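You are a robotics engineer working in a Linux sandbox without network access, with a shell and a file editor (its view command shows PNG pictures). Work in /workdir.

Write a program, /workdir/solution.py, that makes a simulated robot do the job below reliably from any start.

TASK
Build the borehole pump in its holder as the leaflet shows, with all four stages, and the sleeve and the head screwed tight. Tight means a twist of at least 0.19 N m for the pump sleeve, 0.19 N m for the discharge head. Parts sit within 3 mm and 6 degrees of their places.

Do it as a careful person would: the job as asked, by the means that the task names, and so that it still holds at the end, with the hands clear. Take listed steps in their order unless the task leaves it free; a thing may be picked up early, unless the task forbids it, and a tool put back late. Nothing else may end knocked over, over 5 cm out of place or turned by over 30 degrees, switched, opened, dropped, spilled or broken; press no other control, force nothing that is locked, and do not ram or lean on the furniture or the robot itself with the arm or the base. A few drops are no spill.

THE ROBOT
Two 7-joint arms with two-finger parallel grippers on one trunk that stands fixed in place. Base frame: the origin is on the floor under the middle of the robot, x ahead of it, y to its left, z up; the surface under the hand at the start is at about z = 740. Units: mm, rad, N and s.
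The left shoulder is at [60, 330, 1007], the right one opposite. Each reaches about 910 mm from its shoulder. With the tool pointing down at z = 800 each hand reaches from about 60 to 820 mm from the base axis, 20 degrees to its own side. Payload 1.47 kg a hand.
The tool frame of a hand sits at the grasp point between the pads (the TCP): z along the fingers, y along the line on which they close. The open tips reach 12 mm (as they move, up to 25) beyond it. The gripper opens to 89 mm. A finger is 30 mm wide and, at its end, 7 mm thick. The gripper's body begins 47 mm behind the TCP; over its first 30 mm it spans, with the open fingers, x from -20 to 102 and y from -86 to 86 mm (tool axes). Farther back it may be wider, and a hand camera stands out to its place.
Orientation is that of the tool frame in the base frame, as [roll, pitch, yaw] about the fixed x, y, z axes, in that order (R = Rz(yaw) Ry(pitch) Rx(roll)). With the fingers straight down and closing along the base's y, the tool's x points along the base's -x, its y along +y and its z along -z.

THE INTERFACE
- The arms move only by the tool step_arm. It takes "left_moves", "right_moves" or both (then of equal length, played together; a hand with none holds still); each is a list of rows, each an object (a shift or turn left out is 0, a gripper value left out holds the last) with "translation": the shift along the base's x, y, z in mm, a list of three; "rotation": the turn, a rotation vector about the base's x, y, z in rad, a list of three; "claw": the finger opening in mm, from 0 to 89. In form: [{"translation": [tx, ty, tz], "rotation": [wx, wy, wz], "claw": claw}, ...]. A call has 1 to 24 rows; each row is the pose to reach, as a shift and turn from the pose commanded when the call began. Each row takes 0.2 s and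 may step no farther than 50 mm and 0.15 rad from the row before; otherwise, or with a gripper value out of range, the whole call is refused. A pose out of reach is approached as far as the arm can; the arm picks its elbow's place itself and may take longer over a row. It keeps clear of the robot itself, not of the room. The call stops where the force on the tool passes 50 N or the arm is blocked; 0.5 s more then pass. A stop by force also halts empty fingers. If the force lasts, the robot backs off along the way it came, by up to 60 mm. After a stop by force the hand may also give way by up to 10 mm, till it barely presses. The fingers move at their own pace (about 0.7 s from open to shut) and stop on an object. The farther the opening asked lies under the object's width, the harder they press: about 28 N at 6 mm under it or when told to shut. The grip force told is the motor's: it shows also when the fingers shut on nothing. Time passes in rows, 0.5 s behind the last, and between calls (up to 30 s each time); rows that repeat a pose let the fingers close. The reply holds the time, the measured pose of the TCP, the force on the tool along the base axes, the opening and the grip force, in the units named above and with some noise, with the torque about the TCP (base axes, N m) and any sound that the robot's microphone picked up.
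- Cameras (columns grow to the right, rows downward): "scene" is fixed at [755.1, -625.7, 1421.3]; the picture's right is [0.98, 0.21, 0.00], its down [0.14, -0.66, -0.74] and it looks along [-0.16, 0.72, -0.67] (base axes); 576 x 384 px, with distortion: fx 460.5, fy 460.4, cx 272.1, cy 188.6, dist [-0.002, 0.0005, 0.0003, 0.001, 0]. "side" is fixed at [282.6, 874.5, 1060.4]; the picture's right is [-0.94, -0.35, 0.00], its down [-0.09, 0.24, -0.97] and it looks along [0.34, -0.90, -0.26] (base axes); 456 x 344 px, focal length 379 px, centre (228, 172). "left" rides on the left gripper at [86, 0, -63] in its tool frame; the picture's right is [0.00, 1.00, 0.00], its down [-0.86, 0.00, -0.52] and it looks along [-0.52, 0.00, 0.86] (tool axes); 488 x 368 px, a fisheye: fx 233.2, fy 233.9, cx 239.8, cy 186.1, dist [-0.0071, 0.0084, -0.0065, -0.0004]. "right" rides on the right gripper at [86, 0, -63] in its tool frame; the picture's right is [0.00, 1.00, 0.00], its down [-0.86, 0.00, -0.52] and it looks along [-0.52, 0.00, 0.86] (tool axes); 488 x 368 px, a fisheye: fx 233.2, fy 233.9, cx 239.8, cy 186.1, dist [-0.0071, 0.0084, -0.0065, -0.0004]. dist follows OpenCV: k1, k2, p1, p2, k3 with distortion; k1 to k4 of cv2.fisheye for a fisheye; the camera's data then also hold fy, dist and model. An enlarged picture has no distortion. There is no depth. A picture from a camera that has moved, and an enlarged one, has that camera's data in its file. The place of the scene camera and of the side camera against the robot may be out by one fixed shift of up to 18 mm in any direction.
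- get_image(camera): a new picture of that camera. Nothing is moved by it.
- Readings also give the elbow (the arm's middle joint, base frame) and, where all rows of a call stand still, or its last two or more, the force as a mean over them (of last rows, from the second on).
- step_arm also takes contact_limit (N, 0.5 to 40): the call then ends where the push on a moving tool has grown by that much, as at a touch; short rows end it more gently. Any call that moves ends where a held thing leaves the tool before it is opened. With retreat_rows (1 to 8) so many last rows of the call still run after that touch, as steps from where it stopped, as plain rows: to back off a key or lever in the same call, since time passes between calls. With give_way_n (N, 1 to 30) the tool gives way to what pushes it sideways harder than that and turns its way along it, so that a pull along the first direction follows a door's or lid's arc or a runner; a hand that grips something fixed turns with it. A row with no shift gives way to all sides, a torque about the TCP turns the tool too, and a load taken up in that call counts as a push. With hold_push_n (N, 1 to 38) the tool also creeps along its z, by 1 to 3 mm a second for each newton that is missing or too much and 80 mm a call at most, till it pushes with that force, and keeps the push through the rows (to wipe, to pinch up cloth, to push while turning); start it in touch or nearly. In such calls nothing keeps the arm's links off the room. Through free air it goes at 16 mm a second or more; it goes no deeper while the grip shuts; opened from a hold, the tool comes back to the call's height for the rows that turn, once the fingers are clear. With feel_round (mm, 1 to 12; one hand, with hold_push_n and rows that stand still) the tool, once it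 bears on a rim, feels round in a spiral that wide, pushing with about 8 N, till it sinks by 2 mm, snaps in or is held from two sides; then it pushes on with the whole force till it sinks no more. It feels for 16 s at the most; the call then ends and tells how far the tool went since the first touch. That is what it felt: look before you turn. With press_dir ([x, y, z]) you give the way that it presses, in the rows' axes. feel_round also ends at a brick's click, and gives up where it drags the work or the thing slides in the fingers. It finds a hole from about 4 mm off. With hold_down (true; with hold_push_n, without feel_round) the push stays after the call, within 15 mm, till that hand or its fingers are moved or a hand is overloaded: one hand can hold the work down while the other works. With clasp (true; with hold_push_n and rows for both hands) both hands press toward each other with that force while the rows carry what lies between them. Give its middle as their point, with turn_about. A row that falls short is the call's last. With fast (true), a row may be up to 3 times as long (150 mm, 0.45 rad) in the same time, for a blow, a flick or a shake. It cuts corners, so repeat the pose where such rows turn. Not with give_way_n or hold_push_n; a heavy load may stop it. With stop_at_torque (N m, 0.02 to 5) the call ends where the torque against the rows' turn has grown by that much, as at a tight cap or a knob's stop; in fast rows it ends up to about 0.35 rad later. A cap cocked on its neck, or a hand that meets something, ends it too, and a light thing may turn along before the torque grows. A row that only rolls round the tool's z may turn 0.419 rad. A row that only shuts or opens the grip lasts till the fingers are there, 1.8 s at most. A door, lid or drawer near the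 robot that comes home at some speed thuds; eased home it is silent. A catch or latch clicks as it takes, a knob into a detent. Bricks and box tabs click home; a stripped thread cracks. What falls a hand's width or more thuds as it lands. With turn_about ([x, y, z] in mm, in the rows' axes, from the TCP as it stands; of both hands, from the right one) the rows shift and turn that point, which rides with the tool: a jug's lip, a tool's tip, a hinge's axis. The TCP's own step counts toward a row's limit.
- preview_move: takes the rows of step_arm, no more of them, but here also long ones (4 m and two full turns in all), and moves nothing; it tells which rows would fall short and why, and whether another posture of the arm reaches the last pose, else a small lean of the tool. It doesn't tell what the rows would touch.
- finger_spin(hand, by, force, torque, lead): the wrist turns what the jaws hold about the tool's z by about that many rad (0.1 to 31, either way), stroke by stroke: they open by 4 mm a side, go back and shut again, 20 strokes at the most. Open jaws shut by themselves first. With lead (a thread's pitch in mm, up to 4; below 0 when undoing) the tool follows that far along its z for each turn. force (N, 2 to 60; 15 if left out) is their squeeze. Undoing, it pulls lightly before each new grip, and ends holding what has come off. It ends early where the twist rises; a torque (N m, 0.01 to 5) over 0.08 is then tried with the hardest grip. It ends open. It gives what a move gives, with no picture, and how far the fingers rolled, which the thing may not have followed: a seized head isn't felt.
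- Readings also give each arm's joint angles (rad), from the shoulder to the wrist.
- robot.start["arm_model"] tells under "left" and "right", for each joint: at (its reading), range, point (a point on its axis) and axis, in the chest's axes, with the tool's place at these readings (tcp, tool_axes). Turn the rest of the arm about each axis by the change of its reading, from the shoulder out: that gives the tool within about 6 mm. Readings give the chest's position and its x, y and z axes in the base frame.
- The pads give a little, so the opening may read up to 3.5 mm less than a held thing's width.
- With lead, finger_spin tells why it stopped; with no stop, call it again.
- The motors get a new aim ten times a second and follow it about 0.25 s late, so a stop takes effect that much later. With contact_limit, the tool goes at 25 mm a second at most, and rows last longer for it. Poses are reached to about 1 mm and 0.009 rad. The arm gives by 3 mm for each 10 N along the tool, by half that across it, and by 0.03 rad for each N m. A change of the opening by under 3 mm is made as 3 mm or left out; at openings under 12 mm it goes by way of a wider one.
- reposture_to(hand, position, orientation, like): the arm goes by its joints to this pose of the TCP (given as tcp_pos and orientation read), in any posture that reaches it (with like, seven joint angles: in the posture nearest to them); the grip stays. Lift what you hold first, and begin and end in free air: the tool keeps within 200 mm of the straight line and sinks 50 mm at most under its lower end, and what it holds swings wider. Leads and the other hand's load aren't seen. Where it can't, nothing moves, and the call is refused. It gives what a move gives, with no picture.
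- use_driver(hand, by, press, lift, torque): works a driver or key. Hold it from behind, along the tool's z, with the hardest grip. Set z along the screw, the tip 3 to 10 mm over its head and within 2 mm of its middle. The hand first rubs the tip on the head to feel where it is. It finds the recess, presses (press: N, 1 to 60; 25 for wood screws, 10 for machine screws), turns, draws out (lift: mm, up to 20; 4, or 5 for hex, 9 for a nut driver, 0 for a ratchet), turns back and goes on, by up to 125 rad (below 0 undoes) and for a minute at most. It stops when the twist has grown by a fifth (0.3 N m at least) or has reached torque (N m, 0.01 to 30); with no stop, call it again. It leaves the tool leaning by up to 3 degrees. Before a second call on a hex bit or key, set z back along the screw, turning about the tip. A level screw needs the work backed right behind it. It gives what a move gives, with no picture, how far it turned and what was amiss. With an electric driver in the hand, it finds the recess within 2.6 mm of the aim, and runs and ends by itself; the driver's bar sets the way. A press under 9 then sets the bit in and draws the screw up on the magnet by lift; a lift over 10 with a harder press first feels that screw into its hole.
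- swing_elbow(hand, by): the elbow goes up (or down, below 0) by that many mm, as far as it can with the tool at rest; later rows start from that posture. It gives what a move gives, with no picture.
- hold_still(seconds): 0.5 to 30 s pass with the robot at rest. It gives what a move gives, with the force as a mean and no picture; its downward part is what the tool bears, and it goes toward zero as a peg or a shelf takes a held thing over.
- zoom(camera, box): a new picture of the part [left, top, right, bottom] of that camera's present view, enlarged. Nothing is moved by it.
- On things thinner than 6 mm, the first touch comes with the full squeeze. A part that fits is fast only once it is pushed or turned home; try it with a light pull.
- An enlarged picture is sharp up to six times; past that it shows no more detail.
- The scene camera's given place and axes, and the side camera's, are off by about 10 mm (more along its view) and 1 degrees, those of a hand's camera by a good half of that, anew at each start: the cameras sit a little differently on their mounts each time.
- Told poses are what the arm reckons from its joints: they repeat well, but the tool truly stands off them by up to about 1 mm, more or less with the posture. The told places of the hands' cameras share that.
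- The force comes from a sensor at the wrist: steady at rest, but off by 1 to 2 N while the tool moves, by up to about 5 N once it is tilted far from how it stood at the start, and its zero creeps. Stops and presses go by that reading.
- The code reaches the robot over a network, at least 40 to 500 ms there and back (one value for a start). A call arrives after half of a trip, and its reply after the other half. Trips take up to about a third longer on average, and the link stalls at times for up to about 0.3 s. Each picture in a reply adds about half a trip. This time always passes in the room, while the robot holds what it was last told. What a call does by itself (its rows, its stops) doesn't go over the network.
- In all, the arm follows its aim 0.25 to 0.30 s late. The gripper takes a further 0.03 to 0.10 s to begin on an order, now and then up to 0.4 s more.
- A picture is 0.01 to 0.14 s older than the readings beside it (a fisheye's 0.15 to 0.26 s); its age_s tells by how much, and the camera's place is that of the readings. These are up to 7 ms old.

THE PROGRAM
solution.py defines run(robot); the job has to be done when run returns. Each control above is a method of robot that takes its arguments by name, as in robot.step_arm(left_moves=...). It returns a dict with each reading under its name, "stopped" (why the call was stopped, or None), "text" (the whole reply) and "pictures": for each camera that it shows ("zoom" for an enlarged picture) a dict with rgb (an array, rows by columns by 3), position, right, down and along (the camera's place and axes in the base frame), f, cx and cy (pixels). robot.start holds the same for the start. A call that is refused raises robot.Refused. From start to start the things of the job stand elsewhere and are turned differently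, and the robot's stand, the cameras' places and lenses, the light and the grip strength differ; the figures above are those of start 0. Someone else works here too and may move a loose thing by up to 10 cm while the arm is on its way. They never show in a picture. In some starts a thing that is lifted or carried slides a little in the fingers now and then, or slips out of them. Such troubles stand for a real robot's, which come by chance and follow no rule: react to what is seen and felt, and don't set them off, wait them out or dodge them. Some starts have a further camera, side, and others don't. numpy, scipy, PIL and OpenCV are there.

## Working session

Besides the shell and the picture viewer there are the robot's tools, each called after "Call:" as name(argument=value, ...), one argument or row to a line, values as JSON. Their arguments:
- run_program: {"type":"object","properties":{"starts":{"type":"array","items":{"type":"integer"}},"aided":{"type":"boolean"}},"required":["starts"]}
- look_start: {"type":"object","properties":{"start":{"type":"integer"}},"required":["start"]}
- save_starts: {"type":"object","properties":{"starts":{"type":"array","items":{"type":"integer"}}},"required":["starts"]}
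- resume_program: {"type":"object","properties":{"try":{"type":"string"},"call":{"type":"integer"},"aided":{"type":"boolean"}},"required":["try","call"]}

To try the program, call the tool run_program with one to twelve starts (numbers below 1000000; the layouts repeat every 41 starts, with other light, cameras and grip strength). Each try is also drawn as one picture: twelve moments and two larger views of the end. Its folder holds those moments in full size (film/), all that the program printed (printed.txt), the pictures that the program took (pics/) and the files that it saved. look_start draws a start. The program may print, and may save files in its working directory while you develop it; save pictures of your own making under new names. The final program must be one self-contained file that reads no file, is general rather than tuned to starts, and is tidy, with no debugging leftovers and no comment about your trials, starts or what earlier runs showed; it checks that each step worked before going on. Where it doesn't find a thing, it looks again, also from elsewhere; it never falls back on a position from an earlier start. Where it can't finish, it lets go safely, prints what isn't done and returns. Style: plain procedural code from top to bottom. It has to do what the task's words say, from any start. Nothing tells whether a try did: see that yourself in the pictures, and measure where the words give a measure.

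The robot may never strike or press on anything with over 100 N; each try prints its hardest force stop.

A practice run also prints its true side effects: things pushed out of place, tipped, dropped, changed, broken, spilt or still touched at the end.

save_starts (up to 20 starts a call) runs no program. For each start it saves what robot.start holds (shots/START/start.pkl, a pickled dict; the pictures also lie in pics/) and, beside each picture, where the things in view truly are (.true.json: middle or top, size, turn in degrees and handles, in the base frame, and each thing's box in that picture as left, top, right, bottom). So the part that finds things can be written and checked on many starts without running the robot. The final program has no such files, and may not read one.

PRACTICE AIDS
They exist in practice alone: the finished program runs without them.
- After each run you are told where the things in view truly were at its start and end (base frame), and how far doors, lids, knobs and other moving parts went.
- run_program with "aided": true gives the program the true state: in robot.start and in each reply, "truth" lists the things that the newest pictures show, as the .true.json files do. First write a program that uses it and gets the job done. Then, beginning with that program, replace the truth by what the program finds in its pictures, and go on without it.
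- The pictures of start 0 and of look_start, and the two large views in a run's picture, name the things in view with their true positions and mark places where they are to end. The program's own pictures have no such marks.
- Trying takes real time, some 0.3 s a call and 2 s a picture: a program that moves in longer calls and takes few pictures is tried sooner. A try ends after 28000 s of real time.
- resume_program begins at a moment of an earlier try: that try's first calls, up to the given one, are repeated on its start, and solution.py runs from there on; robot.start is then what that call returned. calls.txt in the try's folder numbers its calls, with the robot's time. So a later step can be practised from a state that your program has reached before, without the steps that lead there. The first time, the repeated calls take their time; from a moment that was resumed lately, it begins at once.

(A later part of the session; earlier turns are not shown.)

```bash
cd /workdir; ls src; wc -l src/*; ls runs | tail -20; tail -60 runs/065_start100012/notes.txt
```

```text
a_head.py
b_shape.py
c_arm.py
d_cam.py
e_see.py
f_find.py
g_plan.py
h_hold.py
i_stand.py
j_build.py
k_begin.py
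l_notes.py
y_caught.py
y_drop.py
y_exp.py
y_flip.py
y_off.py
y_part.py
y_sleeve.py
y_spill.py
z_main.py
   31 src/a_head.py
   73 src/b_shape.py
  170 src/c_arm.py
   53 src/d_cam.py
  101 src/e_see.py
  345 src/f_find.py
  280 src/g_plan.py
  172 src/h_hold.py
   97 src/i_stand.py
  258 src/j_build.py
   15 src/k_begin.py
   99 src/l_notes.py
   17 src/y_caught.py
   57 src/y_drop.py
   18 src/y_exp.py
   86 src/y_flip.py
   25 src/y_off.py
    9 src/y_part.py
   29 src/y_sleeve.py
   35 src/y_spill.py
   16 src/z_main.py
 1986 total
062_start100004
062_start100005
062_start100006
062_start100007
062_start100008
063_start100001
063_start100002
063_start100003
063_start100023
064_start100003
064_start100006
064_start250
065_start100009
065_start100010
065_start100011
065_start100012
065_start100013
065_start100014
065_start100015
065_start100016
1060 axis poppet [ 1.01 -0.05] 0.95 [-0.15  0.98]
1070 lower sleeve False 1.6 [ 0.32 -0.44  1.6 ] [-0.7, 0.4, -2.2]
1077 YAWS sleeve [('bod', 821, 0.0), ('imp', 843, 0.0), ('imp', 823, 0.0), ('imp', 863, 0.0), ('imp', 803, 0.0)]
1077 seated sleeve 2.0 0.73 0.73 0.43
1134 spin sleeve 14.0 None [-0.29 -0.54 -4.21]
1169 spin sleeve 4.71 the twist at the wrist rose to the torque asked for [ 0.51 -1.14 -5.71]
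1173 YAWS sleeve [('bod', 821, 0.0), ('imp', 843, 0.0), ('imp', 823, 0.0), ('imp', 863, -1.0), ('imp', 803, 0.0)]
1173 seated sleeve 2.0 0.72 0.72 0.51
1173 plan (0.0, 'right')
1181 locate head 0.72 0.73 [-0.23  0.77  0.  ]
1188 grip head 58.0 [-0.47  0.23 -0.4 ] 0.21
1189 TROUBLE the head slipped out of the fingers
1201 missing 0 ['head']
1201 stray head 742.0 -178.0 0.79
1218 pose head 0.77 [ 740.98 -178.45  760.72] 0.16
1218 plan (0.1781205347552235, 'right')
1241 locate head 0.65 0.66 [-0.74 -0.41  0.  ]
1248 grip head 56.2 [ 0.26 -0.33 -0.1 ] 0.02
1257 held head [-0.  -0.1  0.   0. ] [ 1.14 -0.03 -1.24  0.01] [0.75 0.75]
1257 TRUTH head [ 0.64 -1.32 -0.2 ] tilt 0 0.12 yaw 29.78
1257 axis poppet [-0.24  1.09] 0.91 [-0.15  0.98]
1262 lower head False 2.8 [0.46 0.34 2.8 ] [-1.3, -0.7, 0.5]
1268 TROUBLE the head is caught on the pump
1271 YAWS head [('bod', 821, 0.0), ('imp', 843, 0.0), ('imp', 823, 0.0), ('imp', 863, 0.0), ('imp', 803, 0.0)]
1271 seated head 3.0 0.5 0.5 0.43
1329 spin head 14.0 None [ 0.51 -1.34 -0.6 ]
1388 spin head 14.0 None [ 0.61 -0.74 -3.2 ]
1441 spin head 14.0 None [ 0.31 -1.34 -6.4 ]
1444 grip head 56.2 [0.3 0.5 0.3] 0.15
1450 TROUBLE the head is caught on the pump
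1453 YAWS head [('bod', 821, -1.0), ('imp', 843, -2.0), ('imp', 823, -2.0), ('imp', 863, -1.0), ('imp', 803, -2.0)]
1453 seated head -2.0 0.77 0.77 0.31
1475 spin head 0.7 the twist at the wrist rose to the torque asked for [-0.59 -1.74 -0.1 ]
1496 grip head 56.2 [0.  0.1 0. ] 0.35
1502 TROUBLE the head is caught on the pump
1505 YAWS head [('bod', 821, 1.0), ('imp', 843, 1.0), ('imp', 823, 1.0), ('imp', 863, 2.0), ('imp', 803, 1.0)]
1505 seated head -1.0 0.74 0.74 0.29
1530 spin head 2.34 the twist at the wrist rose to the torque asked for [-0.09 -0.14 -0.8 ]
1552 grip head 57.6 [ 0.   0.  -0.1] 0.36
1558 TROUBLE the head is caught on the pump
1561 YAWS head [('bod', 821, 1.0), ('imp', 843, 1.0), ('imp', 823, 1.0), ('imp', 863, 2.0), ('imp', 803, 1.0)]
1561 seated head -3.0 0.72 0.71 0.29
1596 spin head 4.45 the twist at the wrist rose to the torque asked for [ 0.41 -1.44 -1.  ]
1631 grip head 56.2 [0. 0. 0.] 0.98
1637 TROUBLE the head is caught on the pump
1640 YAWS head [('bod', 821, 1.0), ('imp', 843, 1.0), ('imp', 823, 1.0), ('imp', 863, 2.0), ('imp', 803, 1.0)]
1640 seated head -1.0 0.76 0.76 0.31
1686 spin head 6.27 the twist at the wrist rose to the torque asked for [ 0.51 -0.94 -0.6 ]
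1734 grip head 56.2 [0. 0. 0.] 1.16
1740 TROUBLE the head is caught on the pump
1743 YAWS head [('bod', 821, 1.0), ('imp', 843, 1.0), ('imp', 823, 1.0), ('imp', 863, 2.0), ('imp', 803, 1.0)]
1743 seated head -1.0 0.74 0.74 0.37
1788 spin head 7.94 the twist at the wrist rose to the torque asked for [ 0.01 -1.54 -1.  ]
1837 grip head 56.2 [ 0.   0.  -0.1] 1.01
1844 TROUBLE the head is caught on the pump
1847 YAWS head [('bod', 821, 1.0), ('imp', 843, 1.0), ('imp', 823, 1.0), ('imp', 863, 2.0), ('imp', 803, 1.0)]
1847 seated head 0.0 0.7 0.7 0.35
1903 spin head 9.83 the twist at the wrist rose to the torque asked for [-0.09 -1.04 -2.8 ]
1964 grip head 58.0 [0.  0.1 0. ] 0.71
1970 TROUBLE the head is caught on the pump
```

```bash
cd /workdir; cat src/j_build.py
```

```text
# ---------------------------------------------------------------- building

def stack_top():
    return max([TABLE + 16] + [part.place[2] + corners(part.kind)[:, 1].max() for part in S.stack])


def near_axis(part, within):
    """Whether a part's foot is this near the pump's axis."""
    return np.linalg.norm((part.place - S.holder.place)[:2]) < within


def shift_in(view, points, tangents, step):
    """The level shift that lays these edges best on the picture, and how well they match there."""
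    offsets = shifts(4, step)
    start = offsets[edge_match(view, points + offsets[:, None], tangents).argmax()]
    shift = refine(lambda numbers: [(view, points + [*numbers, 0], tangents)], start[:2], [1, 1],
                   (1.6 * step, 1.2 * step))
    return shift, edge_match(view, points + [*shift, 0], tangents)


def sight_axis(hand, view):
    """Where this hand has to bring the next part. The shaft's tip tells that best while it is in sight."""
    tips, built = S.tips[hand], [part.kind for part in S.stack]
    if 'body' in built and 'seat' not in built:
        shift, match = shift_in(view, S.holder.place + ring(2, SHAFT_TIP), np.cross(UP, ring(1, 0)), 0.25)
        note('axis', 'tip', shift, match)
        if match < 0.2:
            raise Trouble('the shaft is not seen')
        if match > 0.8:
            tips.append(S.holder.place[:2] + shift)
        if tips:
            return tips[-1]
    top = [part for part in [S.holder] + S.stack if part.kind not in ('screen', 'sleeve')][-1]
    shift, match = shift_in(view, *edges_of(top, view), 0.5)
    note('axis', top.kind, shift, match, np.mean(tips, 0) - top.place[:2] if tips else None)
    if match < 0.4:
        raise Trouble(f'the {top.kind} is not seen in its place')
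    seen = top.place[:2] + shift
    return (seen + np.mean(tips, 0)) / 2 if tips and top.kind == 'poppet' else seen


def easiest_turn(seat, height, turns):
    """Which of these turns of the held part the arm brings over the pump and down with most ease."""
    poses = [tool_for(S.holder.place * [1, 1, 0] + z * UP, rot) for rot in turns
             for z in (height, max(seat, height - 110))]
    costs = posture(S.held.hand, *zip(*poses))[1]
    costs[[room(tcp + gripper(60) @ tool.T, [S.holder] + S.stack).min() < 5 for tcp, tool in poses]] = np.inf
    costs = costs.reshape(-1, 2).max(1)
    costs = costs + [0.1 * abs((yaw_of(tool) - bearing(S.held.hand, S.holder.place)) % (2 * np.pi) - np.pi)
                     for _, tool in poses[::2]]
    return turns[costs.argmin()] if costs.min() < 1.6 else None


def ease_off(hand, free):
    """Gives way sideways till the wrist's force is as in free air, so that the held part leans on nothing."""
    for _ in range(4):
        push = np.subtract(S.now[hand + '_wrist_force'], free) * [1, 1, 0]
        note('ease', push, pose(hand)[0])
        if np.linalg.norm(push) < 0.5:
            return
        line(hand, pose(hand)[0] + 0.5 * push / np.linalg.norm(push))


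def insert(seat):
    """Lowers the held part onto its seat, or down the shaft as far as the palm allows.

    Returns False if the arm cannot get there with this grip."""
    hand, kind = S.held.hand, S.held.kind
    period = {'body': np.pi, 'impeller': np.pi / 3}.get(kind, np.pi / 12)
    turns = [S.holder.rot @ turn([0, 0, np.pi / 2 + yaw]) for yaw in np.arange(0, 6.28, period)]
    height = max(stack_top(), TABLE + SHAFT_TIP) + 10
    for attempt in range(4):
        rot = easiest_turn(seat, height, turns)
        if rot is None:
            return False
        beside = S.holder.place + 70 * heading(yaw_of(tool_for(S.holder.place, rot)[1]))
        beside[2] = height
        if attempt == 0:
            travel(hand, *tool_for(beside, rot))
        else:
            line(hand, *tool_for(beside, rot))
        top = np.array([*S.holder.place[:2], min(seat, stack_top())])
        view = look(hand, (beside + 10 * UP + top) / 2, 100)
        sight_held(view, attempt > 0)
        if kind == 'impeller':
            S.held.rot = pose(hand)[1].T @ bore_turn(hand, carried())
            rot = min(turns, key=lambda option: np.abs(option - carried().rot).sum())
        axis = sight_axis(hand, view)
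        tcp, tool = tool_for(np.append(axis, stack_top() + 10), rot)
        if kind == 'body':
            line(hand, *tool_for(np.append(axis, height), rot))
        line(hand, tcp, tool)
        if np.abs(pose(hand)[0] - tcp)[:2].max() > 0.55:
            line(hand, tcp, tool)
        goal = tool_for(np.append(axis, seat), rot)[0]
        if S.stack:
            behind = (goal - np.append(axis, TABLE + SHAFT_TIP)) @ tool[:, 2]
            goal[2] += max(behind - PALM, 0) / -tool[2, 2]
        free = S.now[hand + '_wrist_force']
        line(hand, goal + 0.5 * UP, tool, touch=6)
        short = pose(hand)[0][2] - goal[2]
        note('lower', kind, bool(S.now['stopped']), short, pose(hand)[0] - goal, S.now[hand + '_wrist_force'])
        if short < SLACK.get(kind, 3):
            if kind == 'impeller':
                ease_off(hand, free)
            return True
        lift_off()
    raise Trouble(f'the {kind} does not go onto its seat')


def height_on_pump(hand, kind, seat):
    """How far over its seat a part is seen on the pump; None if it is not seen there."""
    part = thing(kind, [*S.holder.place[:2], seat])
    top = part.place + UP * min(corners(kind)[:, 1].max(), 46 if kind == 'body' else 999)
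    place = viewpoint(top, pose(hand)[1], 0.5, 180)
    place[2] = max(place[2], stack_top() + 35, top[2] + 50)
    park(OTHER[hand])
    line(hand, place, claw=70)
    view = look(hand, top + 15 * UP, 70)
    points, tangents = edges_of(part, view)
    heights, offsets = np.arange(-3, 100.0), shifts(2.25, 0.75)
    matches = edge_match(view, points + (heights[:, None, None] * UP + offsets)[:, :, None], tangents).max(1)
    note_yaws(kind)
    note('seated', kind, heights[matches.argmax()], matches.max(), matches[np.abs(heights) < 3].max(), matches[np.abs(heights) > 8].max())
    if matches[heights <= 3].max() > max(0.8 if kind == 'poppet' else 0.42, matches.max() - 0.1):
        return 0
    return heights[matches.argmax()] if matches.max() > 0.5 and kind != 'poppet' else None


def seated(kind, seat):
    """Finds out where the part went that last left the fingers. Returns True if it is on its seat."""
    (hand, part), S.loose = S.loose, None
    if part.kind == kind and near_axis(part, 40):
        height = height_on_pump(hand, kind, seat)
        found = thing(kind, [*S.holder.place[:2], seat + (15 if height is None else height)])
        if height is None:
            found = study(kind, middle_of(found), found.place[2] - TABLE)
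        if found and near_axis(found, 15) and found.place[2] > seat - 3:
            if upright(found) and found.place[2] < seat + 3 and near_axis(found, 3):
                return True
            S.parts.append(found)
            move_away(found)
            return False
    take_stock(part.place)
    return False


def screw_tight(kind, seat):
    """Screws down the part that rests on its thread. One that binds early or does not catch is lifted off."""
    hand = nearer_hand(S.holder.place)
    part = thing(kind, [*np.mean(S.tips[hand] or [S.holder.place[:2]], 0), seat + THREAD[kind]])
    S.loose = hand, part
    place, rot = upright_grip(part, bearing(hand, part.place) + np.pi, 0)
    travel(hand, place + 45 * UP, rot, GRIP[kind][0] + 11)
    line(hand, place, rot, touch=10)
    if not arrived(hand, place, 4):
        raise Trouble(f'the fingers do not get round the {kind}')
    S.loose, turned = None, 0
    for _ in range(3):
        reply = call('finger_spin', hand=hand, by=14, force=20, torque=2 * TIGHT, lead=PITCH)
        turned += abs(reply['fingers rolled'])
        note('spin', kind, reply['fingers rolled'], reply['stopped'], pose(hand)[0] - place)
        if 'rose to the torque' in str(reply['stopped']):
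            if turned > 12:
                draw_back(hand, 45)
                return
            call('finger_spin', hand=hand, by=-turned - 2, force=40, lead=-PITCH)
            break
    part.place[:2] = pose(hand)[0][:2]
    close_on(hand, part, pose(hand)[0], GRIP[kind][0])
    raise Trouble(f'the {kind} does not come tight')


def move_away(part):
    """Moves a loose part to where it has room. Returns False if no grip is to be had on it."""
    if part.kind == 'sleeve' and not S.arrow_read:
        read_arrow(part)
    if not upright(part):
        return stand_up(part)
    cost, hand, _, grip = plan_upright([part])
    if np.isfinite(cost):
        take(hand, part, grip, GRIP[part.kind][0])
        set_aside()
    return np.isfinite(cost)


def make_room(part):
    """Moves a part to where it has room, or else the nearest of its neighbours that can be gripped."""
    others = [other for other in S.parts if other is not part and gap(other, skin(part)).min() < 60]
    others.sort(key=lambda other: gap(other, skin(part)).min())
    if not any(move_away(other) for other in [part] + others):
        find_anew(part)
        raise Trouble(f'there is no way to grip the {part.kind}')


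def clear_holder():
    """Moves late parts away from the holder, where the growing pump would bar the way to them."""
    for part in list(S.parts):
        if part.kind in LATE and near_axis(part, 78) and upright(part):
            move_away(part)


def bring(kind, seat):
    """Takes a part of this kind onto its seat and lets go of it there."""
    for _ in range(6):
        parts = sorted(search(kind), key=upright, reverse=True)
        if kind == 'sleeve' and not S.arrow_read:
            read_arrow(parts[0])
        if not upright(parts[0]):
            make_room(parts[0])
            continue
        if kind == 'sleeve' and not S.arrow_read:
            raise Trouble('the arrow on the sleeve is not seen')
        if kind == 'body':
            read_turn(parts[0])
        cost, hand, part, grip = plan_upright(list(filter(upright, parts)), seat)
        if not np.isfinite(cost):
            make_room(part)
            continue
        take(hand, part, grip, GRIP[kind][0])
        if insert(seat):
            S.loose = hand, let_go()
            draw_back(hand, 60)
            return
        set_aside()
    raise Trouble(f'the {kind} cannot be brought over the pump')


def free_hand():
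    """Puts down what a hand still holds, upright if the grip allows it."""
    if S.held:
        find_anew(set_aside(np.eye(3) if carried().rot[2, 2] > 0.9 else carried().rot))


def build_in(kind, seat):
    """Does one step of the leaflet, and starts it again where something goes wrong."""
    for _ in range(10):
        try:
            note_state()
            free_hand()
            if not S.loose:
                if not S.stack:
                    clear_holder()
                bring(kind, seat + THREAD.get(kind, 0))
            if not seated(kind, seat + THREAD.get(kind, 0)):
                continue
            if kind in THREAD:
                screw_tight(kind, seat)
                if height_on_pump(nearer_hand(S.holder.place), kind, seat) != 0:
                    break
            S.stack.append(thing(kind, [*S.holder.place[:2], seat]))
            return
        except (Trouble, S.robot.Refused) as trouble:
            note('TROUBLE', trouble)
            print(f'Trying again: {trouble}.')
    raise Trouble(f'the {kind} could not be built in')
```

```bash
cd /workdir; cat src/a_head.py src/b_shape.py src/c_arm.py src/h_hold.py src/k_begin.py src/z_main.py
```

```text
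"""Builds the borehole pump in its holder, in the order of the leaflet. Units: mm, rad, N.

The hand cameras find the holder and the parts by laying the parts' outlines on the pictures. Each part is
then gripped, sighted together with the pump, lowered by touch and looked at on its seat. A part that has
been moved, has slipped or has fallen over is looked for anew and stood up.
"""
from itertools import product
from types import SimpleNamespace

import cv2
import numpy as np
from scipy.optimize import least_squares
from scipy.spatial.transform import Rotation

# ---------------------------------------------------------------- the robot

HANDS = ('left', 'right')
SIDE = {'left': 1, 'right': -1}
OTHER = {'left': 'right', 'right': 'left'}
TABLE = 740.0
WRIST = 247.0  # from the TCP back to the wrist
PALM = 43.5  # how far behind the TCP a thing may reach between the fingers
UP = np.array([0.0, 0.0, 1.0])
DOWN = np.diag([-1.0, 1.0, -1.0])
CAMERA_PLACE = np.array([86.0, 0.0, -63.0])
CAMERA_AXES = np.array([[0, 1, 0], [-0.855, 0, -0.5186], [-0.5186, 0, 0.855]]).T

# A chart is a plan of the table: the size of its cells, its corner, and its columns (x) and rows (y).
CELL = 2.0
CHART_CORNER = np.array([190.0, -660.0])
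CHART_SIZE = (385, 720)

# ---------------------------------------------------------------- the pump

# The leaflet's order, with the height of each part's foot over the table once it is in place.
STEPS = [('body', 8), ('screen', 18), ('impeller', 54), ('diffuser', 54), ('impeller', 74), ('diffuser', 74),
         ('impeller', 94), ('diffuser', 94), ('impeller', 114), ('diffuser', 114), ('spider', 134),
         ('bush', 134), ('seat', 150), ('poppet', 161), ('sleeve', 42), ('head', 170)]
# How far short of its seat a part may stop and yet be guided home when it is let go.
SLACK = {'body': 4, 'impeller': 14, 'diffuser': 14, 'bush': 10, 'seat': 7, 'poppet': 4, 'head': 2.5}
HEAVY = ('body', 'sleeve', 'head')
LATE = ('spider', 'bush', 'seat', 'poppet', 'sleeve', 'head')
SHAFT_TIP = 154  # its height over the table
# How far over its seat a threaded part rests before it is screwed down; the pitch; the twist asked (N m).
THREAD = {'sleeve': 5.0, 'head': 4.0}
PITCH = 1.5
TIGHT = 0.19

# Sections of the parts: (radius, height) corners, counter-clockwise. A third entry marks a corner
# that shows as an edge from every side.
SECTION = {
    'body': [(0, 0), (28.5, 0), (28.5, 8), (29, 8), (29, 9.8, 1), (25.3, 10), (25.3, 13), (15, 13), (15, 33.3),
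             (25.3, 33.3), (25.3, 44.5), (23.8, 46, 1), (5.5, 46), (5.5, 123), (4, 126), (4, 144), (2, 146), (0, 146)],
    'screen': [(26.2, 0, 1), (28.9, 0, 1), (28.9, 24, 1), (26.2, 24, 1)],
    'impeller': [(5.6, 0, 1), (19.9, 0, 1), (19.9, 9, 1), (11.8, 9.8, 1), (11.8, 2), (8.5, 2), (8.5, 18.3),
                 (7.8, 19), (5.6, 19, 1)],
    'diffuser': [(21, 1), (22, 0, 1), (24.8, 0, 1), (25.3, 0.5), (25.3, 19), (24.3, 20), (22.3, 20), (22.3, 15),
                 (11, 15), (11, 20), (9, 20, 1), (9, 12, 1), (21, 12)],
    'spider': [(7.3, 1), (8.3, 0), (11.5, 0), (11.5, 6), (21, 6), (21, 0), (24.3, 0), (25.3, 1), (25.3, 15),
               (24.3, 16), (21, 16), (21, 10), (11.5, 10), (11.5, 16), (8.3, 16), (7.3, 15)],
    'bush': [(4.3, 0, 1), (6, 0), (7, 1), (7, 16), (8.9, 16), (8.9, 23.2), (8.1, 24, 1), (4.3, 24, 1)],
    'seat': [(9.6, 1.5), (11, 0, 1), (24.8, 0, 1), (25.3, 0.5), (25.3, 17), (24.4, 18), (14.5, 18.2, 1),
             (12.5, 18.2, 1), (9.6, 15.3)],
    'poppet': [(0, 0), (7.5, 0), (9, 1.5), (9, 7.5), (15, 7.5), (15, 11), (13, 12.3), (6, 12.3), (6, 27),
               (5, 28), (0, 28)],
    'sleeve': [(26.2, 0, 1), (28.9, 0, 1), (28.9, 136, 1), (26.2, 136, 1)],
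    'head': [(18, 0, 1), (24, 0), (25.5, 1.5), (25.5, 8.2), (28.9, 8.2), (28.9, 21.5), (26.5, 24, 1),
             (21.3, 24), (21.3, 43), (20.5, 44), (14.3, 44, 1), (12.9, 42.6, 1), (12.9, 22), (18, 22)],
}
# Rims that show from above, as (radius, height).
RIMS = {'body': [(24.5, 46), (28.7, 4)], 'screen': [(27.5, 24)], 'impeller': [(19.9, 9)], 'diffuser': [(24.8, 19)],
        'spider': [(24.8, 15)], 'bush': [(8.7, 23)], 'seat': [(25, 17)], 'poppet': [(15, 10)],
        'sleeve': [(27.5, 136)], 'head': [(28.5, 22)]}
# How the parts are told apart: a ring on the top (radius, height); the ranges of that ring's red, blue
# and brightness against the table, and of the middle's unevenness.
LOOKS = {
    'body': ((15, 46), (-0.06, 0.05), (-0.07, 0.07), (-0.4, 0.9), (0.17, 9)),
    'screen': ((27.5, 24), (-0.06, 0.05), (-0.07, 0.07), (-0.4, 0.9), (0, 0.07)),
    'impeller': ((16, 9.4), (-0.04, 0.07), (-0.16, -0.04), (0.3, 0.8), (0, 9)),
    'diffuser': ((17, 17), (-0.5, -0.12), (0.13, 0.4), (-0.5, 0.1), (0, 9)),
    'spider': ((16, 12), (-0.05, 0.1), (-0.1, 0.05), (-2.5, -0.6), (0, 9)),
    'bush': ((6.8, 24), (-0.05, 0.28), (-0.8, -0.1), (-0.5, 0.8), (0, 9)),
    'seat': ((20, 18), (-0.7, -0.28), (-0.55, -0.28), (-0.2, 0.4), (0, 9)),
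    'poppet': ((9, 12.3), (0.08, 0.22), (-1.3, -0.7), (0.0, 0.5), (0, 9)),
    'head': ((25, 24), (0.05, 0.32), (-1.0, -0.25), (-0.6, 0.7), (0, 9)),
}

# Where a standing part is gripped: its width there, the finger tips' height, and the lowest they may come.
GRIP = {'body': (10, 80, 50), 'screen': (57.5, 14, 2), 'impeller': (40, 1.5, 1.5), 'diffuser': (50, 10, 2),
        'spider': (50, 6, 2), 'bush': (17.7, 16, 2), 'seat': (50.4, 8, 2), 'poppet': (12, 16, 13.5),
        'sleeve': (58, 107, 2), 'head': (57, 11, 2)}
# Grips on a standing part: the hand's tilt, and how far the part sits off the pads' middle.
UPRIGHT_GRIPS = [(0, 0), (0.26, 0), (-0.26, 0), (0.44, 0), (-0.44, 0), (0.62, 0), (0, 9), (0, -9), (0.85, 0)]
# For a part that does not stand: where it can be gripped (height, width), and its axis' tilt when it lies.
BANDS = {'body': [(62, 10), (75, 10)], 'screen': [(12, 57.5)], 'impeller': [(4.5, 40)], 'diffuser': [(10, 50)],
         'spider': [(8, 50)], 'bush': [(20, 17.7), (17.5, 17.7)], 'seat': [(9, 50.4)],
         'poppet': [(21, 12), (9.3, 30)], 'sleeve': [(68, 58), (96, 58)], 'head': [(15, 57)]}
LYING = dict.fromkeys(SECTION, np.pi / 2) | {'body': 1.69, 'bush': 1.45, 'poppet': 0.84}

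S = SimpleNamespace()  # what is known of the robot and the table; see begin()


class Trouble(Exception):
    """A step went wrong; the text tells how."""


# ---------------------------------------------------------------- arms

def call(name, **args):
    """Runs one of the robot's controls, keeps its readings and notices a part that is lost."""
    reply = getattr(S.robot, name)(**args)
    if 'left_tcp_pos' in reply:
        S.now = reply
    if S.held and S.now[S.held.hand + '_grip_width'] < S.held.width - 4.5:
        S.loose, S.held = (S.held.hand, carried()), None
        raise Trouble(f'the {S.loose[1].kind} slipped out of the fingers')
    return reply


def pose(hand):
    """The place and the axes of a hand's tool."""
    return (np.array(S.now[hand + '_tcp_pos']),
            Rotation.from_euler('xyz', S.now[hand + '_orientation']).as_matrix())


def turn(vector):
    return Rotation.from_rotvec(vector).as_matrix()


def heading(yaw):
    return np.array([np.cos(yaw), np.sin(yaw), 0.0])


def aim(yaw, tilt=0.0, roll=0.0):
    """Tool axes. The camera looks toward yaw; a tilt lifts the camera, a roll lifts one finger."""
    return turn([0, 0, yaw]) @ turn([roll, 0, 0]) @ turn([0, tilt, 0]) @ DOWN


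def shoulder(hand):
    return S.chest + S.arms[hand]['point'][0]


def bearing(hand, place):
    """The way from a hand's shoulder to a place, as a yaw."""
    way = np.asarray(place)[:2] - shoulder(hand)[:2]
    return np.arctan2(way[1], way[0])


def chain(hand, joints):
    """Tool poses, joint axes and points on them for rows of joint angles."""
    arm = S.arms[hand]
    rot, shift = np.tile(np.eye(3), (len(joints), 1, 1)), np.tile(S.chest, (len(joints), 1))
    axes, points = [], []
    for k in range(7):
        axes.append(rot @ arm['axis'][k])
        points.append(rot @ arm['point'][k] + shift)
        step = turn(axes[k] * (joints[:, k, None] - arm['at'][k]))
        rot = step @ rot
        shift = np.einsum('nij,nj->ni', step, shift - points[k]) + points[k]
    return (rot @ arm['tcp'] + shift, rot @ np.transpose(arm['tool_axes']),
            np.stack(axes, 1), np.stack(points, 1))


def posture(hand, places, rots):
    """Elbow-up joint angles for tool poses, and how strained each is (infinite: out of reach)."""
    places, rots = np.reshape(places, (-1, 3)), np.reshape(rots, (-1, 3, 3))
    wrist = places - WRIST * rots[:, :, 2] - shoulder(hand)
    toward = np.arctan2(wrist[:, 1], wrist[:, 0])
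    joints = np.tile([0, 0.3, 0, 1.5, 0, 1.2, 0], (len(places), 1))
    joints[:, 0] = -SIDE[hand] * toward
    yaw = np.arctan2(-rots[:, 0, 1], rots[:, 1, 1])
    joints[:, 6] = SIDE[hand] * ((yaw - toward) % (2 * np.pi) - np.pi)
    free = [0, 1, 3, 4, 5, 6]
    for _ in range(25):
        tcp, rot, axes, points = chain(hand, joints)
        miss = np.hstack([(places - tcp) / 300,
                          Rotation.from_matrix(rots @ rot.transpose(0, 2, 1)).as_rotvec()])
        jac = np.concatenate([np.cross(axes, tcp[:, None] - points) / 300, axes], 2)[:, free]
        step = np.linalg.solve(jac @ jac.transpose(0, 2, 1) + 0.002 * np.eye(6),
                               jac @ miss[..., None])[..., 0]
        joints[:, free] += step / np.maximum(1, np.abs(step).max(1, keepdims=True) / 0.4)
    low, high = np.transpose(S.arms[hand]['range'])
    margin = np.minimum(joints - low, high - joints).min(1)
    strain = (np.maximum(0, 0.95 - joints[:, 3]) * 4 + np.maximum(0, 0.5 - joints[:, 5]) * 3
              + np.maximum(0, np.abs(joints[:, 6]) - 1.8) + np.maximum(0, np.abs(joints[:, 4]) - 1))
    reached = (np.linalg.norm(miss, axis=1) < 0.005) & (margin > 0.3) & (joints[:, 3] > 0.42)
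    return joints, np.where(reached, strain, np.inf)


def line(hand, place, rot=None, claw=None, touch=None):
    """Moves the tool straight to a pose. Returns True if the move was stopped on the way."""
    for _ in range(4):
        here, now = pose(hand)
        shift = np.asarray(place) - here
        spin = Rotation.from_matrix((now if rot is None else rot) @ now.T).as_rotvec()
        count = int(max(np.linalg.norm(shift) / (5 if touch else 40), np.linalg.norm(spin) / 0.12)) + 1
        rows = [{'translation': (shift * i / count).tolist(), 'rotation': (spin * i / count).tolist()}
                for i in range(1, min(count, 23) + 1)]
        if claw is not None:
            rows = [dict(row, claw=float(claw)) for row in rows]
        limit = {'contact_limit': touch} if touch else {}
        if call('step_arm', **{hand + '_moves': rows + rows[-1:]}, **limit)['stopped']:
            return True
        if count <= 23:
            break
    return False


def arrived(hand, place, within=3.0):
    return np.linalg.norm(pose(hand)[0] - place) < within


def fingers(hand, opening):
    """Moves the fingers and returns the opening at which they end."""
    call('step_arm', **{hand + '_moves': [{'claw': float(np.clip(opening, 0, 89))}] * 2})
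    return S.now[hand + '_grip_width']


def hull(hand):
    """Points on the hand and on what it holds, in the tool's axes."""
    points = gripper(S.now[hand + '_grip_width'])
    if S.held and S.held.hand == hand:
        points = np.vstack([points, skin(S.held)])
    return points


def over(hand, place, rot):
    """The point at travel height over a place, drawn in to where the arm has room, and its posture."""
    shape = hull(hand) @ rot.T
    points = shoulder(hand) + np.linspace(1, 0.6, 11)[:, None] * (place - shoulder(hand))
    points[:, 2] = max(max(stack_top(), TABLE + 150) + 50 - shape[:, 2].min(), place[2])
    joints, strain = posture(hand, points, [rot] * 11)
    clear = room(np.linspace(place, points, 6)[2:, :, None] + shape).min((0, 2))
    best = np.argmin(np.clip(strain, 0.3, 9) + 0.1 * np.arange(11) + np.maximum(20 - clear, 0))
    return points[best], joints[best]


def swing(hand, place, rot, splits=3):
    """Goes by the joints to over a place, by way of poses between where the hand would sag too near."""
    top, joints = over(hand, place, rot)
    tcps, rots = chain(hand, np.linspace(S.now[hand + '_joint angles'], joints, 13))[:2]
    clear = room(tcps[:, None] + hull(hand) @ rots.transpose(0, 2, 1)).min(1)
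    if clear.min() >= min(30, clear[0] - 3, clear[-1] - 3) or splits == 0:
        try:
            call('reposture_to', hand=hand, position=top.tolist(), like=joints.tolist(),
                 orientation=Rotation.from_matrix(rot).as_euler('xyz').tolist())
            return True
        except S.robot.Refused:
            if splits == 0:
                return False
    return swing(hand, (tcps[0] + top) / 2, rots[6], splits - 1) and swing(hand, place, rot, splits - 1)


def travel(hand, place, rot, claw=None):
    """Takes the tool up, across and down to a pose in free air; the other arm makes way."""
    if not np.allclose(place, parking(hand)):
        park(OTHER[hand])
    top = over(hand, *pose(hand))[0]
    if top[2] > pose(hand)[0][2] + 5:
        line(hand, top)
    if swing(hand, place, rot) and (claw is not None or not arrived(hand, place)):
        line(hand, place, rot, claw)
    if not arrived(hand, place, 5):
        S.barred[hand].append(place - WRIST * rot[:, 2])
        raise Trouble(f'the {hand} hand does not reach its aim')


def parking(hand):
    return shoulder(hand) + [280, 130 * SIDE[hand], 30]


def park(hand):
    if not arrived(hand, parking(hand), 10):
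        travel(hand, parking(hand), aim(np.pi))


# ---------------------------------------------------------------- picking up and putting down

def carried():
    """The held part, where it is now."""
    tcp, rot = pose(S.held.hand)
    return thing(S.held.kind, tcp + rot @ S.held.place, rot @ S.held.rot)


def tool_for(place, rot):
    """The pose of the tool that brings the held part to this pose."""
    tool = rot @ S.held.rot.T
    return place - tool @ S.held.place, tool


def upright_grip(part, yaw, tilt, aside=0):
    """The tool's pose for a part that stands; aside moves the part across the pads."""
    width, height, lowest = GRIP[part.kind]
    aside = aside - 15 * np.sin(tilt)
    height = max(height, lowest + 15 * abs(np.sin(tilt)) + aside * np.sin(tilt))
    rot = aim(yaw, tilt)
    return part.place + height * UP - rot @ [aside, 0, tip(width)], rot


def yaw_of(rot):
    """The yaw that aim() takes for these tool axes."""
    return np.arctan2(-rot[0, 1], rot[1, 1])


def plan_upright(parts, seat=None):
    """The cost, hand, part and pose of the easiest grip on one of these standing parts.

    With a seat, the way over the pump counts too: a lowered camera sights the part too flatly, and only
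    a tilted hand gets the screen down past the shaft. Parts near the pump go first."""
    options = [(np.inf, None, parts[0], None)]
    liked, weight = (0.85, 6) if seat is not None and parts[0].kind == 'screen' else (0, 2.5)
    grips = [(tilt, aside) for tilt, aside in UPRIGHT_GRIPS if tilt >= 0 or seat is None]
    for (tilt, aside), part, hand in product(grips, parts, HANDS):
        nearness = max(130 - np.linalg.norm(part.place - S.holder.place), 0)
        cost = weight * abs(tilt - liked) + abs(aside) / 4 - nearness / 30
        if cost > min(option[0] for option in options) or np.linalg.norm(part.place - shoulder(hand)) > 950:
            continue
        yaws = yaw_of(part.rot) + np.arange(0, 6.28, np.pi / 3 if part.kind == 'body' else np.pi / 12)
        poses = [upright_grip(part, yaw, tilt, aside) for yaw in yaws]
        costs = effort(hand, *zip(*poses), GRIP[part.kind][0] + 14, [part])
        if seat is not None and np.isfinite(costs.min()):
            above = thing(part.kind, [*S.holder.place[:2], max(seat, stack_top() + 10)])
            there = posture(hand, *zip(*[upright_grip(above, yaw, tilt) for yaw in np.arange(12) * np.pi / 6]))[1]
            cost += min(2 * np.maximum(there, np.roll(there, 1)).min(), 4)
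        options.append((cost + costs.min(), hand, part, poses[costs.argmin()]))
    note('plan', min(options, key=lambda option: option[0])[:2])
    return min(options, key=lambda option: option[0])


def lift_off():
    """Lifts the held part clear of the pump. If more than its own weight hangs on it, it is left where it is."""
    hand, part = S.held.hand, carried()
    tcp, borne = pose(hand)[0], S.held.tare - S.now[hand + '_wrist_force'][2]
    limit = max((8 if part.kind in HEAVY else 2.5) - borne, 2.5)
    if line(hand, tcp + max(60, stack_top() + 20 - part.place[2]) * UP, touch=limit):
        line(hand, tcp)
        S.loose = hand, let_go()
        draw_back(hand)
        raise Trouble(f'the {part.kind} is caught on the pump')


def close_on(hand, part, place, width):
    """Shuts the fingers on a part of this width, if the tool is at its place, and lifts it."""
    tare = S.now[hand + '_wrist_force'][2]
    gripped = arrived(hand, place, 2.5) and fingers(hand, width - 8)
    note('grip', part.kind, gripped, pose(hand)[0] - place, np.degrees(np.arccos(min(1, -pose(hand)[1][2, 2]))))
    if abs(gripped - width + 0.5) > 2.6:
        fingers(hand, width + 14)
        line(hand, pose(hand)[0] - 80 * pose(hand)[1][:, 2])
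        find_anew(part)
        raise Trouble(f'the {part.kind} was not gripped')
    tcp, rot = pose(hand)
    S.held = thing(part.kind, (part.place - tcp) @ rot, rot.T @ part.rot)
    S.held.hand, S.held.width, S.held.tare = hand, gripped, tare
    S.parts = [other for other in S.parts if other is not part]
    if near_axis(part, 20):
        lift_off()
    else:
        line(hand, tcp + 60 * UP)


def take(hand, part, grip, width):
    """Looks at the part from near by, grips it and lifts it."""
    offset, axes = (grip[0] - part.place) @ part.rot, part.rot.T @ grip[1]
    travel(hand, grip[0] - 80 * grip[1][:, 2], grip[1], width + 14)
    radius, size = corners(part.kind).max(0)
    confirm(part, look(hand, part.place + part.rot[:, 2] * size / 2, max(size / 2 + 20, radius + 45)))
    place, rot = part.place + part.rot @ offset, part.rot @ axes
    line(hand, place - 45 * rot[:, 2], rot)
    if not line(hand, place, rot, touch=8) and not arrived(hand, place, 1.5):
        line(hand, place, rot, touch=8)
    close_on(hand, part, place, width)


def sight_held(view, doubt):
    """Corrects the held part's place between the fingers from a view of it."""
    tcp, tool = pose(S.held.hand)
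    points, tangents = edges_of(carried(), view)
    points, tangents = (points - tcp) @ tool, tangents @ tool
    rays = points[:, None] + np.linspace(0.02, 0.8, 40)[:, None] * (CAMERA_PLACE - points[:, None])
    behind = ((np.abs(rays[..., 0]) < 16) & (rays[..., 2] < tip(S.held.width) + 1)
              & (np.abs(np.abs(rays[..., 1]) - S.held.width / 2 - 7) < 7.5)).any(1)
    shown = ~behind & (sample(view['free'], project(view, tcp + points @ tool.T)) > 0)
    points, tangents = points[shown], tangents[shown]

    def sights(numbers):
        rot = tool @ turn([0, numbers[3], 0])
        return [(view, points @ rot.T + tcp + tool @ numbers[:3], tangents @ rot.T)]
    offsets = np.array([(x, y, z) for x, z, _ in shifts(9, 1) for y in (-1, 0, 1)])
    slid = [(edge_match(view, sight[1] + (offsets @ tool.T)[:, None], sight[2]), pitch)
            for pitch in np.arange(-0.3, 0.31, 0.06) for sight in sights([0, 0, 0, pitch])]
    matches, pitch = max(slid, key=lambda found: found[0].max())
    free = refine(sights, [*offsets[matches.argmax()], pitch], [1, 1, 1, 0.05], (1.0, 0.6, 0.4))
    level = np.c_[np.linalg.svd(tool[2:])[2][1:].T]
    flat = refine(lambda numbers: sights([*(level @ numbers), 0]), [0, 0], [1, 1], (1.5, 0.8, 0.4))
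    flat = np.append(level @ flat, 0)
    scores = [edge_match(*sights(numbers)[0]) for numbers in (flat, free)]
    note('held', S.held.kind, flat, free, np.array(scores))
    slid = doubt or np.linalg.norm((free - flat) * [1, 1, 1, 40]) > 4.5
    numbers = free if slid and scores[1] > scores[0] + 0.06 else flat
    if max(scores) < 0.4:
        raise Trouble(f'the {S.held.kind} sits askew in the fingers')
    rot = turn([0, numbers[3], 0])
    S.held.place, S.held.rot = rot @ S.held.place + numbers[:3], rot @ S.held.rot
    note_truth(carried())


def let_go():
    """Opens the fingers a little; returns the part as it was left."""
    hand, part, width = S.held.hand, carried(), S.held.width
    S.held = None
    fingers(hand, width + 11)
    return part


def draw_back(hand, way=80):
    tcp, rot = pose(hand)
    line(hand, tcp - way * rot[:, 2])


def put_down(rot, next_grip=None):
    """Sets the held part on a free place, leaning as these axes do, and opens the fingers round it.

    The place suits a further grip as well, if one is given in the part's axes."""
    hand, kind = S.held.hand, S.held.kind
    goals = [resting(kind, spot, turn([0, 0, yaw]) @ rot) for spot in free_spots() for yaw in np.arange(8) * np.pi / 4]
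    costs = np.array([0.005 * i if room(skin(goal)).min() > 15 else np.inf for i, goal in enumerate(goals)])
    for offset, axes in [tool_for(np.zeros(3), np.eye(3))] + [next_grip] * bool(next_grip):
        places = np.array([goal.place + goal.rot @ offset + 11 * UP for goal in goals])
        costs += effort(hand, places, [goal.rot @ axes for goal in goals], S.held.width + 14)
    note('put', kind, costs.min(), goals[costs.argmin()].place)
    if not np.isfinite(costs.min()):
        raise Trouble(f'there is no free place for the {kind}')
    goal = goals[costs.argmin()]
    travel(hand, *tool_for(goal.place + 60 * UP, goal.rot))
    line(hand, *tool_for(goal.place - 45 * UP, goal.rot), touch=5)
    S.parts.append(resting(kind, middle_of(let_go()), goal.rot))
    return S.parts[-1]


def set_aside(rot=np.eye(3)):
    """Leaves the held part on a free place, standing unless other axes are given."""
    hand = S.held.hand
    part = put_down(rot)
    draw_back(hand)
    return part


def begin(robot):
    """Sets up what is known at the start."""
    S.robot, S.now = robot, robot.start
    S.arms, S.lens = robot.start['arm_model'], robot.start['pictures']
    S.chest = np.array(robot.start['chest position'])
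    S.mount = {hand: np.zeros(6) for hand in HANDS}  # how each camera sits off its told pose
    S.tips = {hand: [] for hand in HANDS}  # where each hand has seen the shaft's tip
    S.barred = {hand: [] for hand in HANDS}  # wrist places that an arm did not reach
    S.holder = S.leaflet = None
    S.parts, S.stack = [], []  # the parts on the table, and those built in
    S.held = None  # the part in a hand, in that tool's axes
    S.loose = None  # a hand and the part that left it and has not been seen since
    S.arrow_read = False


def run(robot):
    begin(robot)
    try:
        get_bearings()
        for kind, seat in STEPS:
            build_in(kind, TABLE + seat)
        print('The pump is built, with the sleeve and the head screwed tight.')
    except (Trouble, robot.Refused) as trouble:
        print(f'Stopped: {trouble}. Not done:', ', '.join(kind for kind, _ in STEPS[len(S.stack):]))
    for clear_up in (free_hand, lambda: park('left'), lambda: park('right')):
        try:
            clear_up()
        except (Trouble, robot.Refused) as trouble:
            print(f'While clearing up: {trouble}.')
```

```bash
cd /workdir; ls runs/065_start100012; sed -n 1255,1275p runs/065_start100012/calls.txt | cut -c1-260; echo ...; sed -n 1436,1480p runs/065_start100012/calls.txt | cut -c1-260; cat runs/065_start100012/printed.txt | tail -30
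```

```text
bore_143.pkl
bore_176.pkl
bore_226.pkl
bore_273.pkl
bore_318.pkl
calls.txt
film
film.png
notes.txt
pics
printed.txt
solution.py
state_105.pkl
state_127.pkl
state_146.pkl
state_160.pkl
state_187.pkl
state_209.pkl
state_233.pkl
state_256.pkl
state_280.pkl
state_302.pkl
state_325.pkl
state_346.pkl
state_367.pkl
state_388.pkl
state_408.pkl
state_451.pkl
state_465.pkl
state_487.pkl
state_503.pkl
state_516.pkl
state_573.pkl
state_581.pkl
state_595.pkl
state_615.pkl
state_629.pkl
state_642.pkl
state_655.pkl
state_66.pkl
state_668.pkl
state_681.pkl
state_694.pkl
trace.txt
...
Trying again: the impeller slipped out of the fingers.
Trying again: the poppet slipped out of the fingers.
Trying again: the sleeve slipped out of the fingers.
Trying again: the head slipped out of the fingers.
Trying again: the head is caught on the pump.
Trying again: the head is caught on the pump.
Trying again: the head is caught on the pump.
Trying again: the head is caught on the pump.
Trying again: the head is caught on the pump.
Trying again: the head is caught on the pump.
Trying again: the head is caught on the pump.
Trying again: the head is caught on the pump.
Stopped: the head could not be built in. Not done: head
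```

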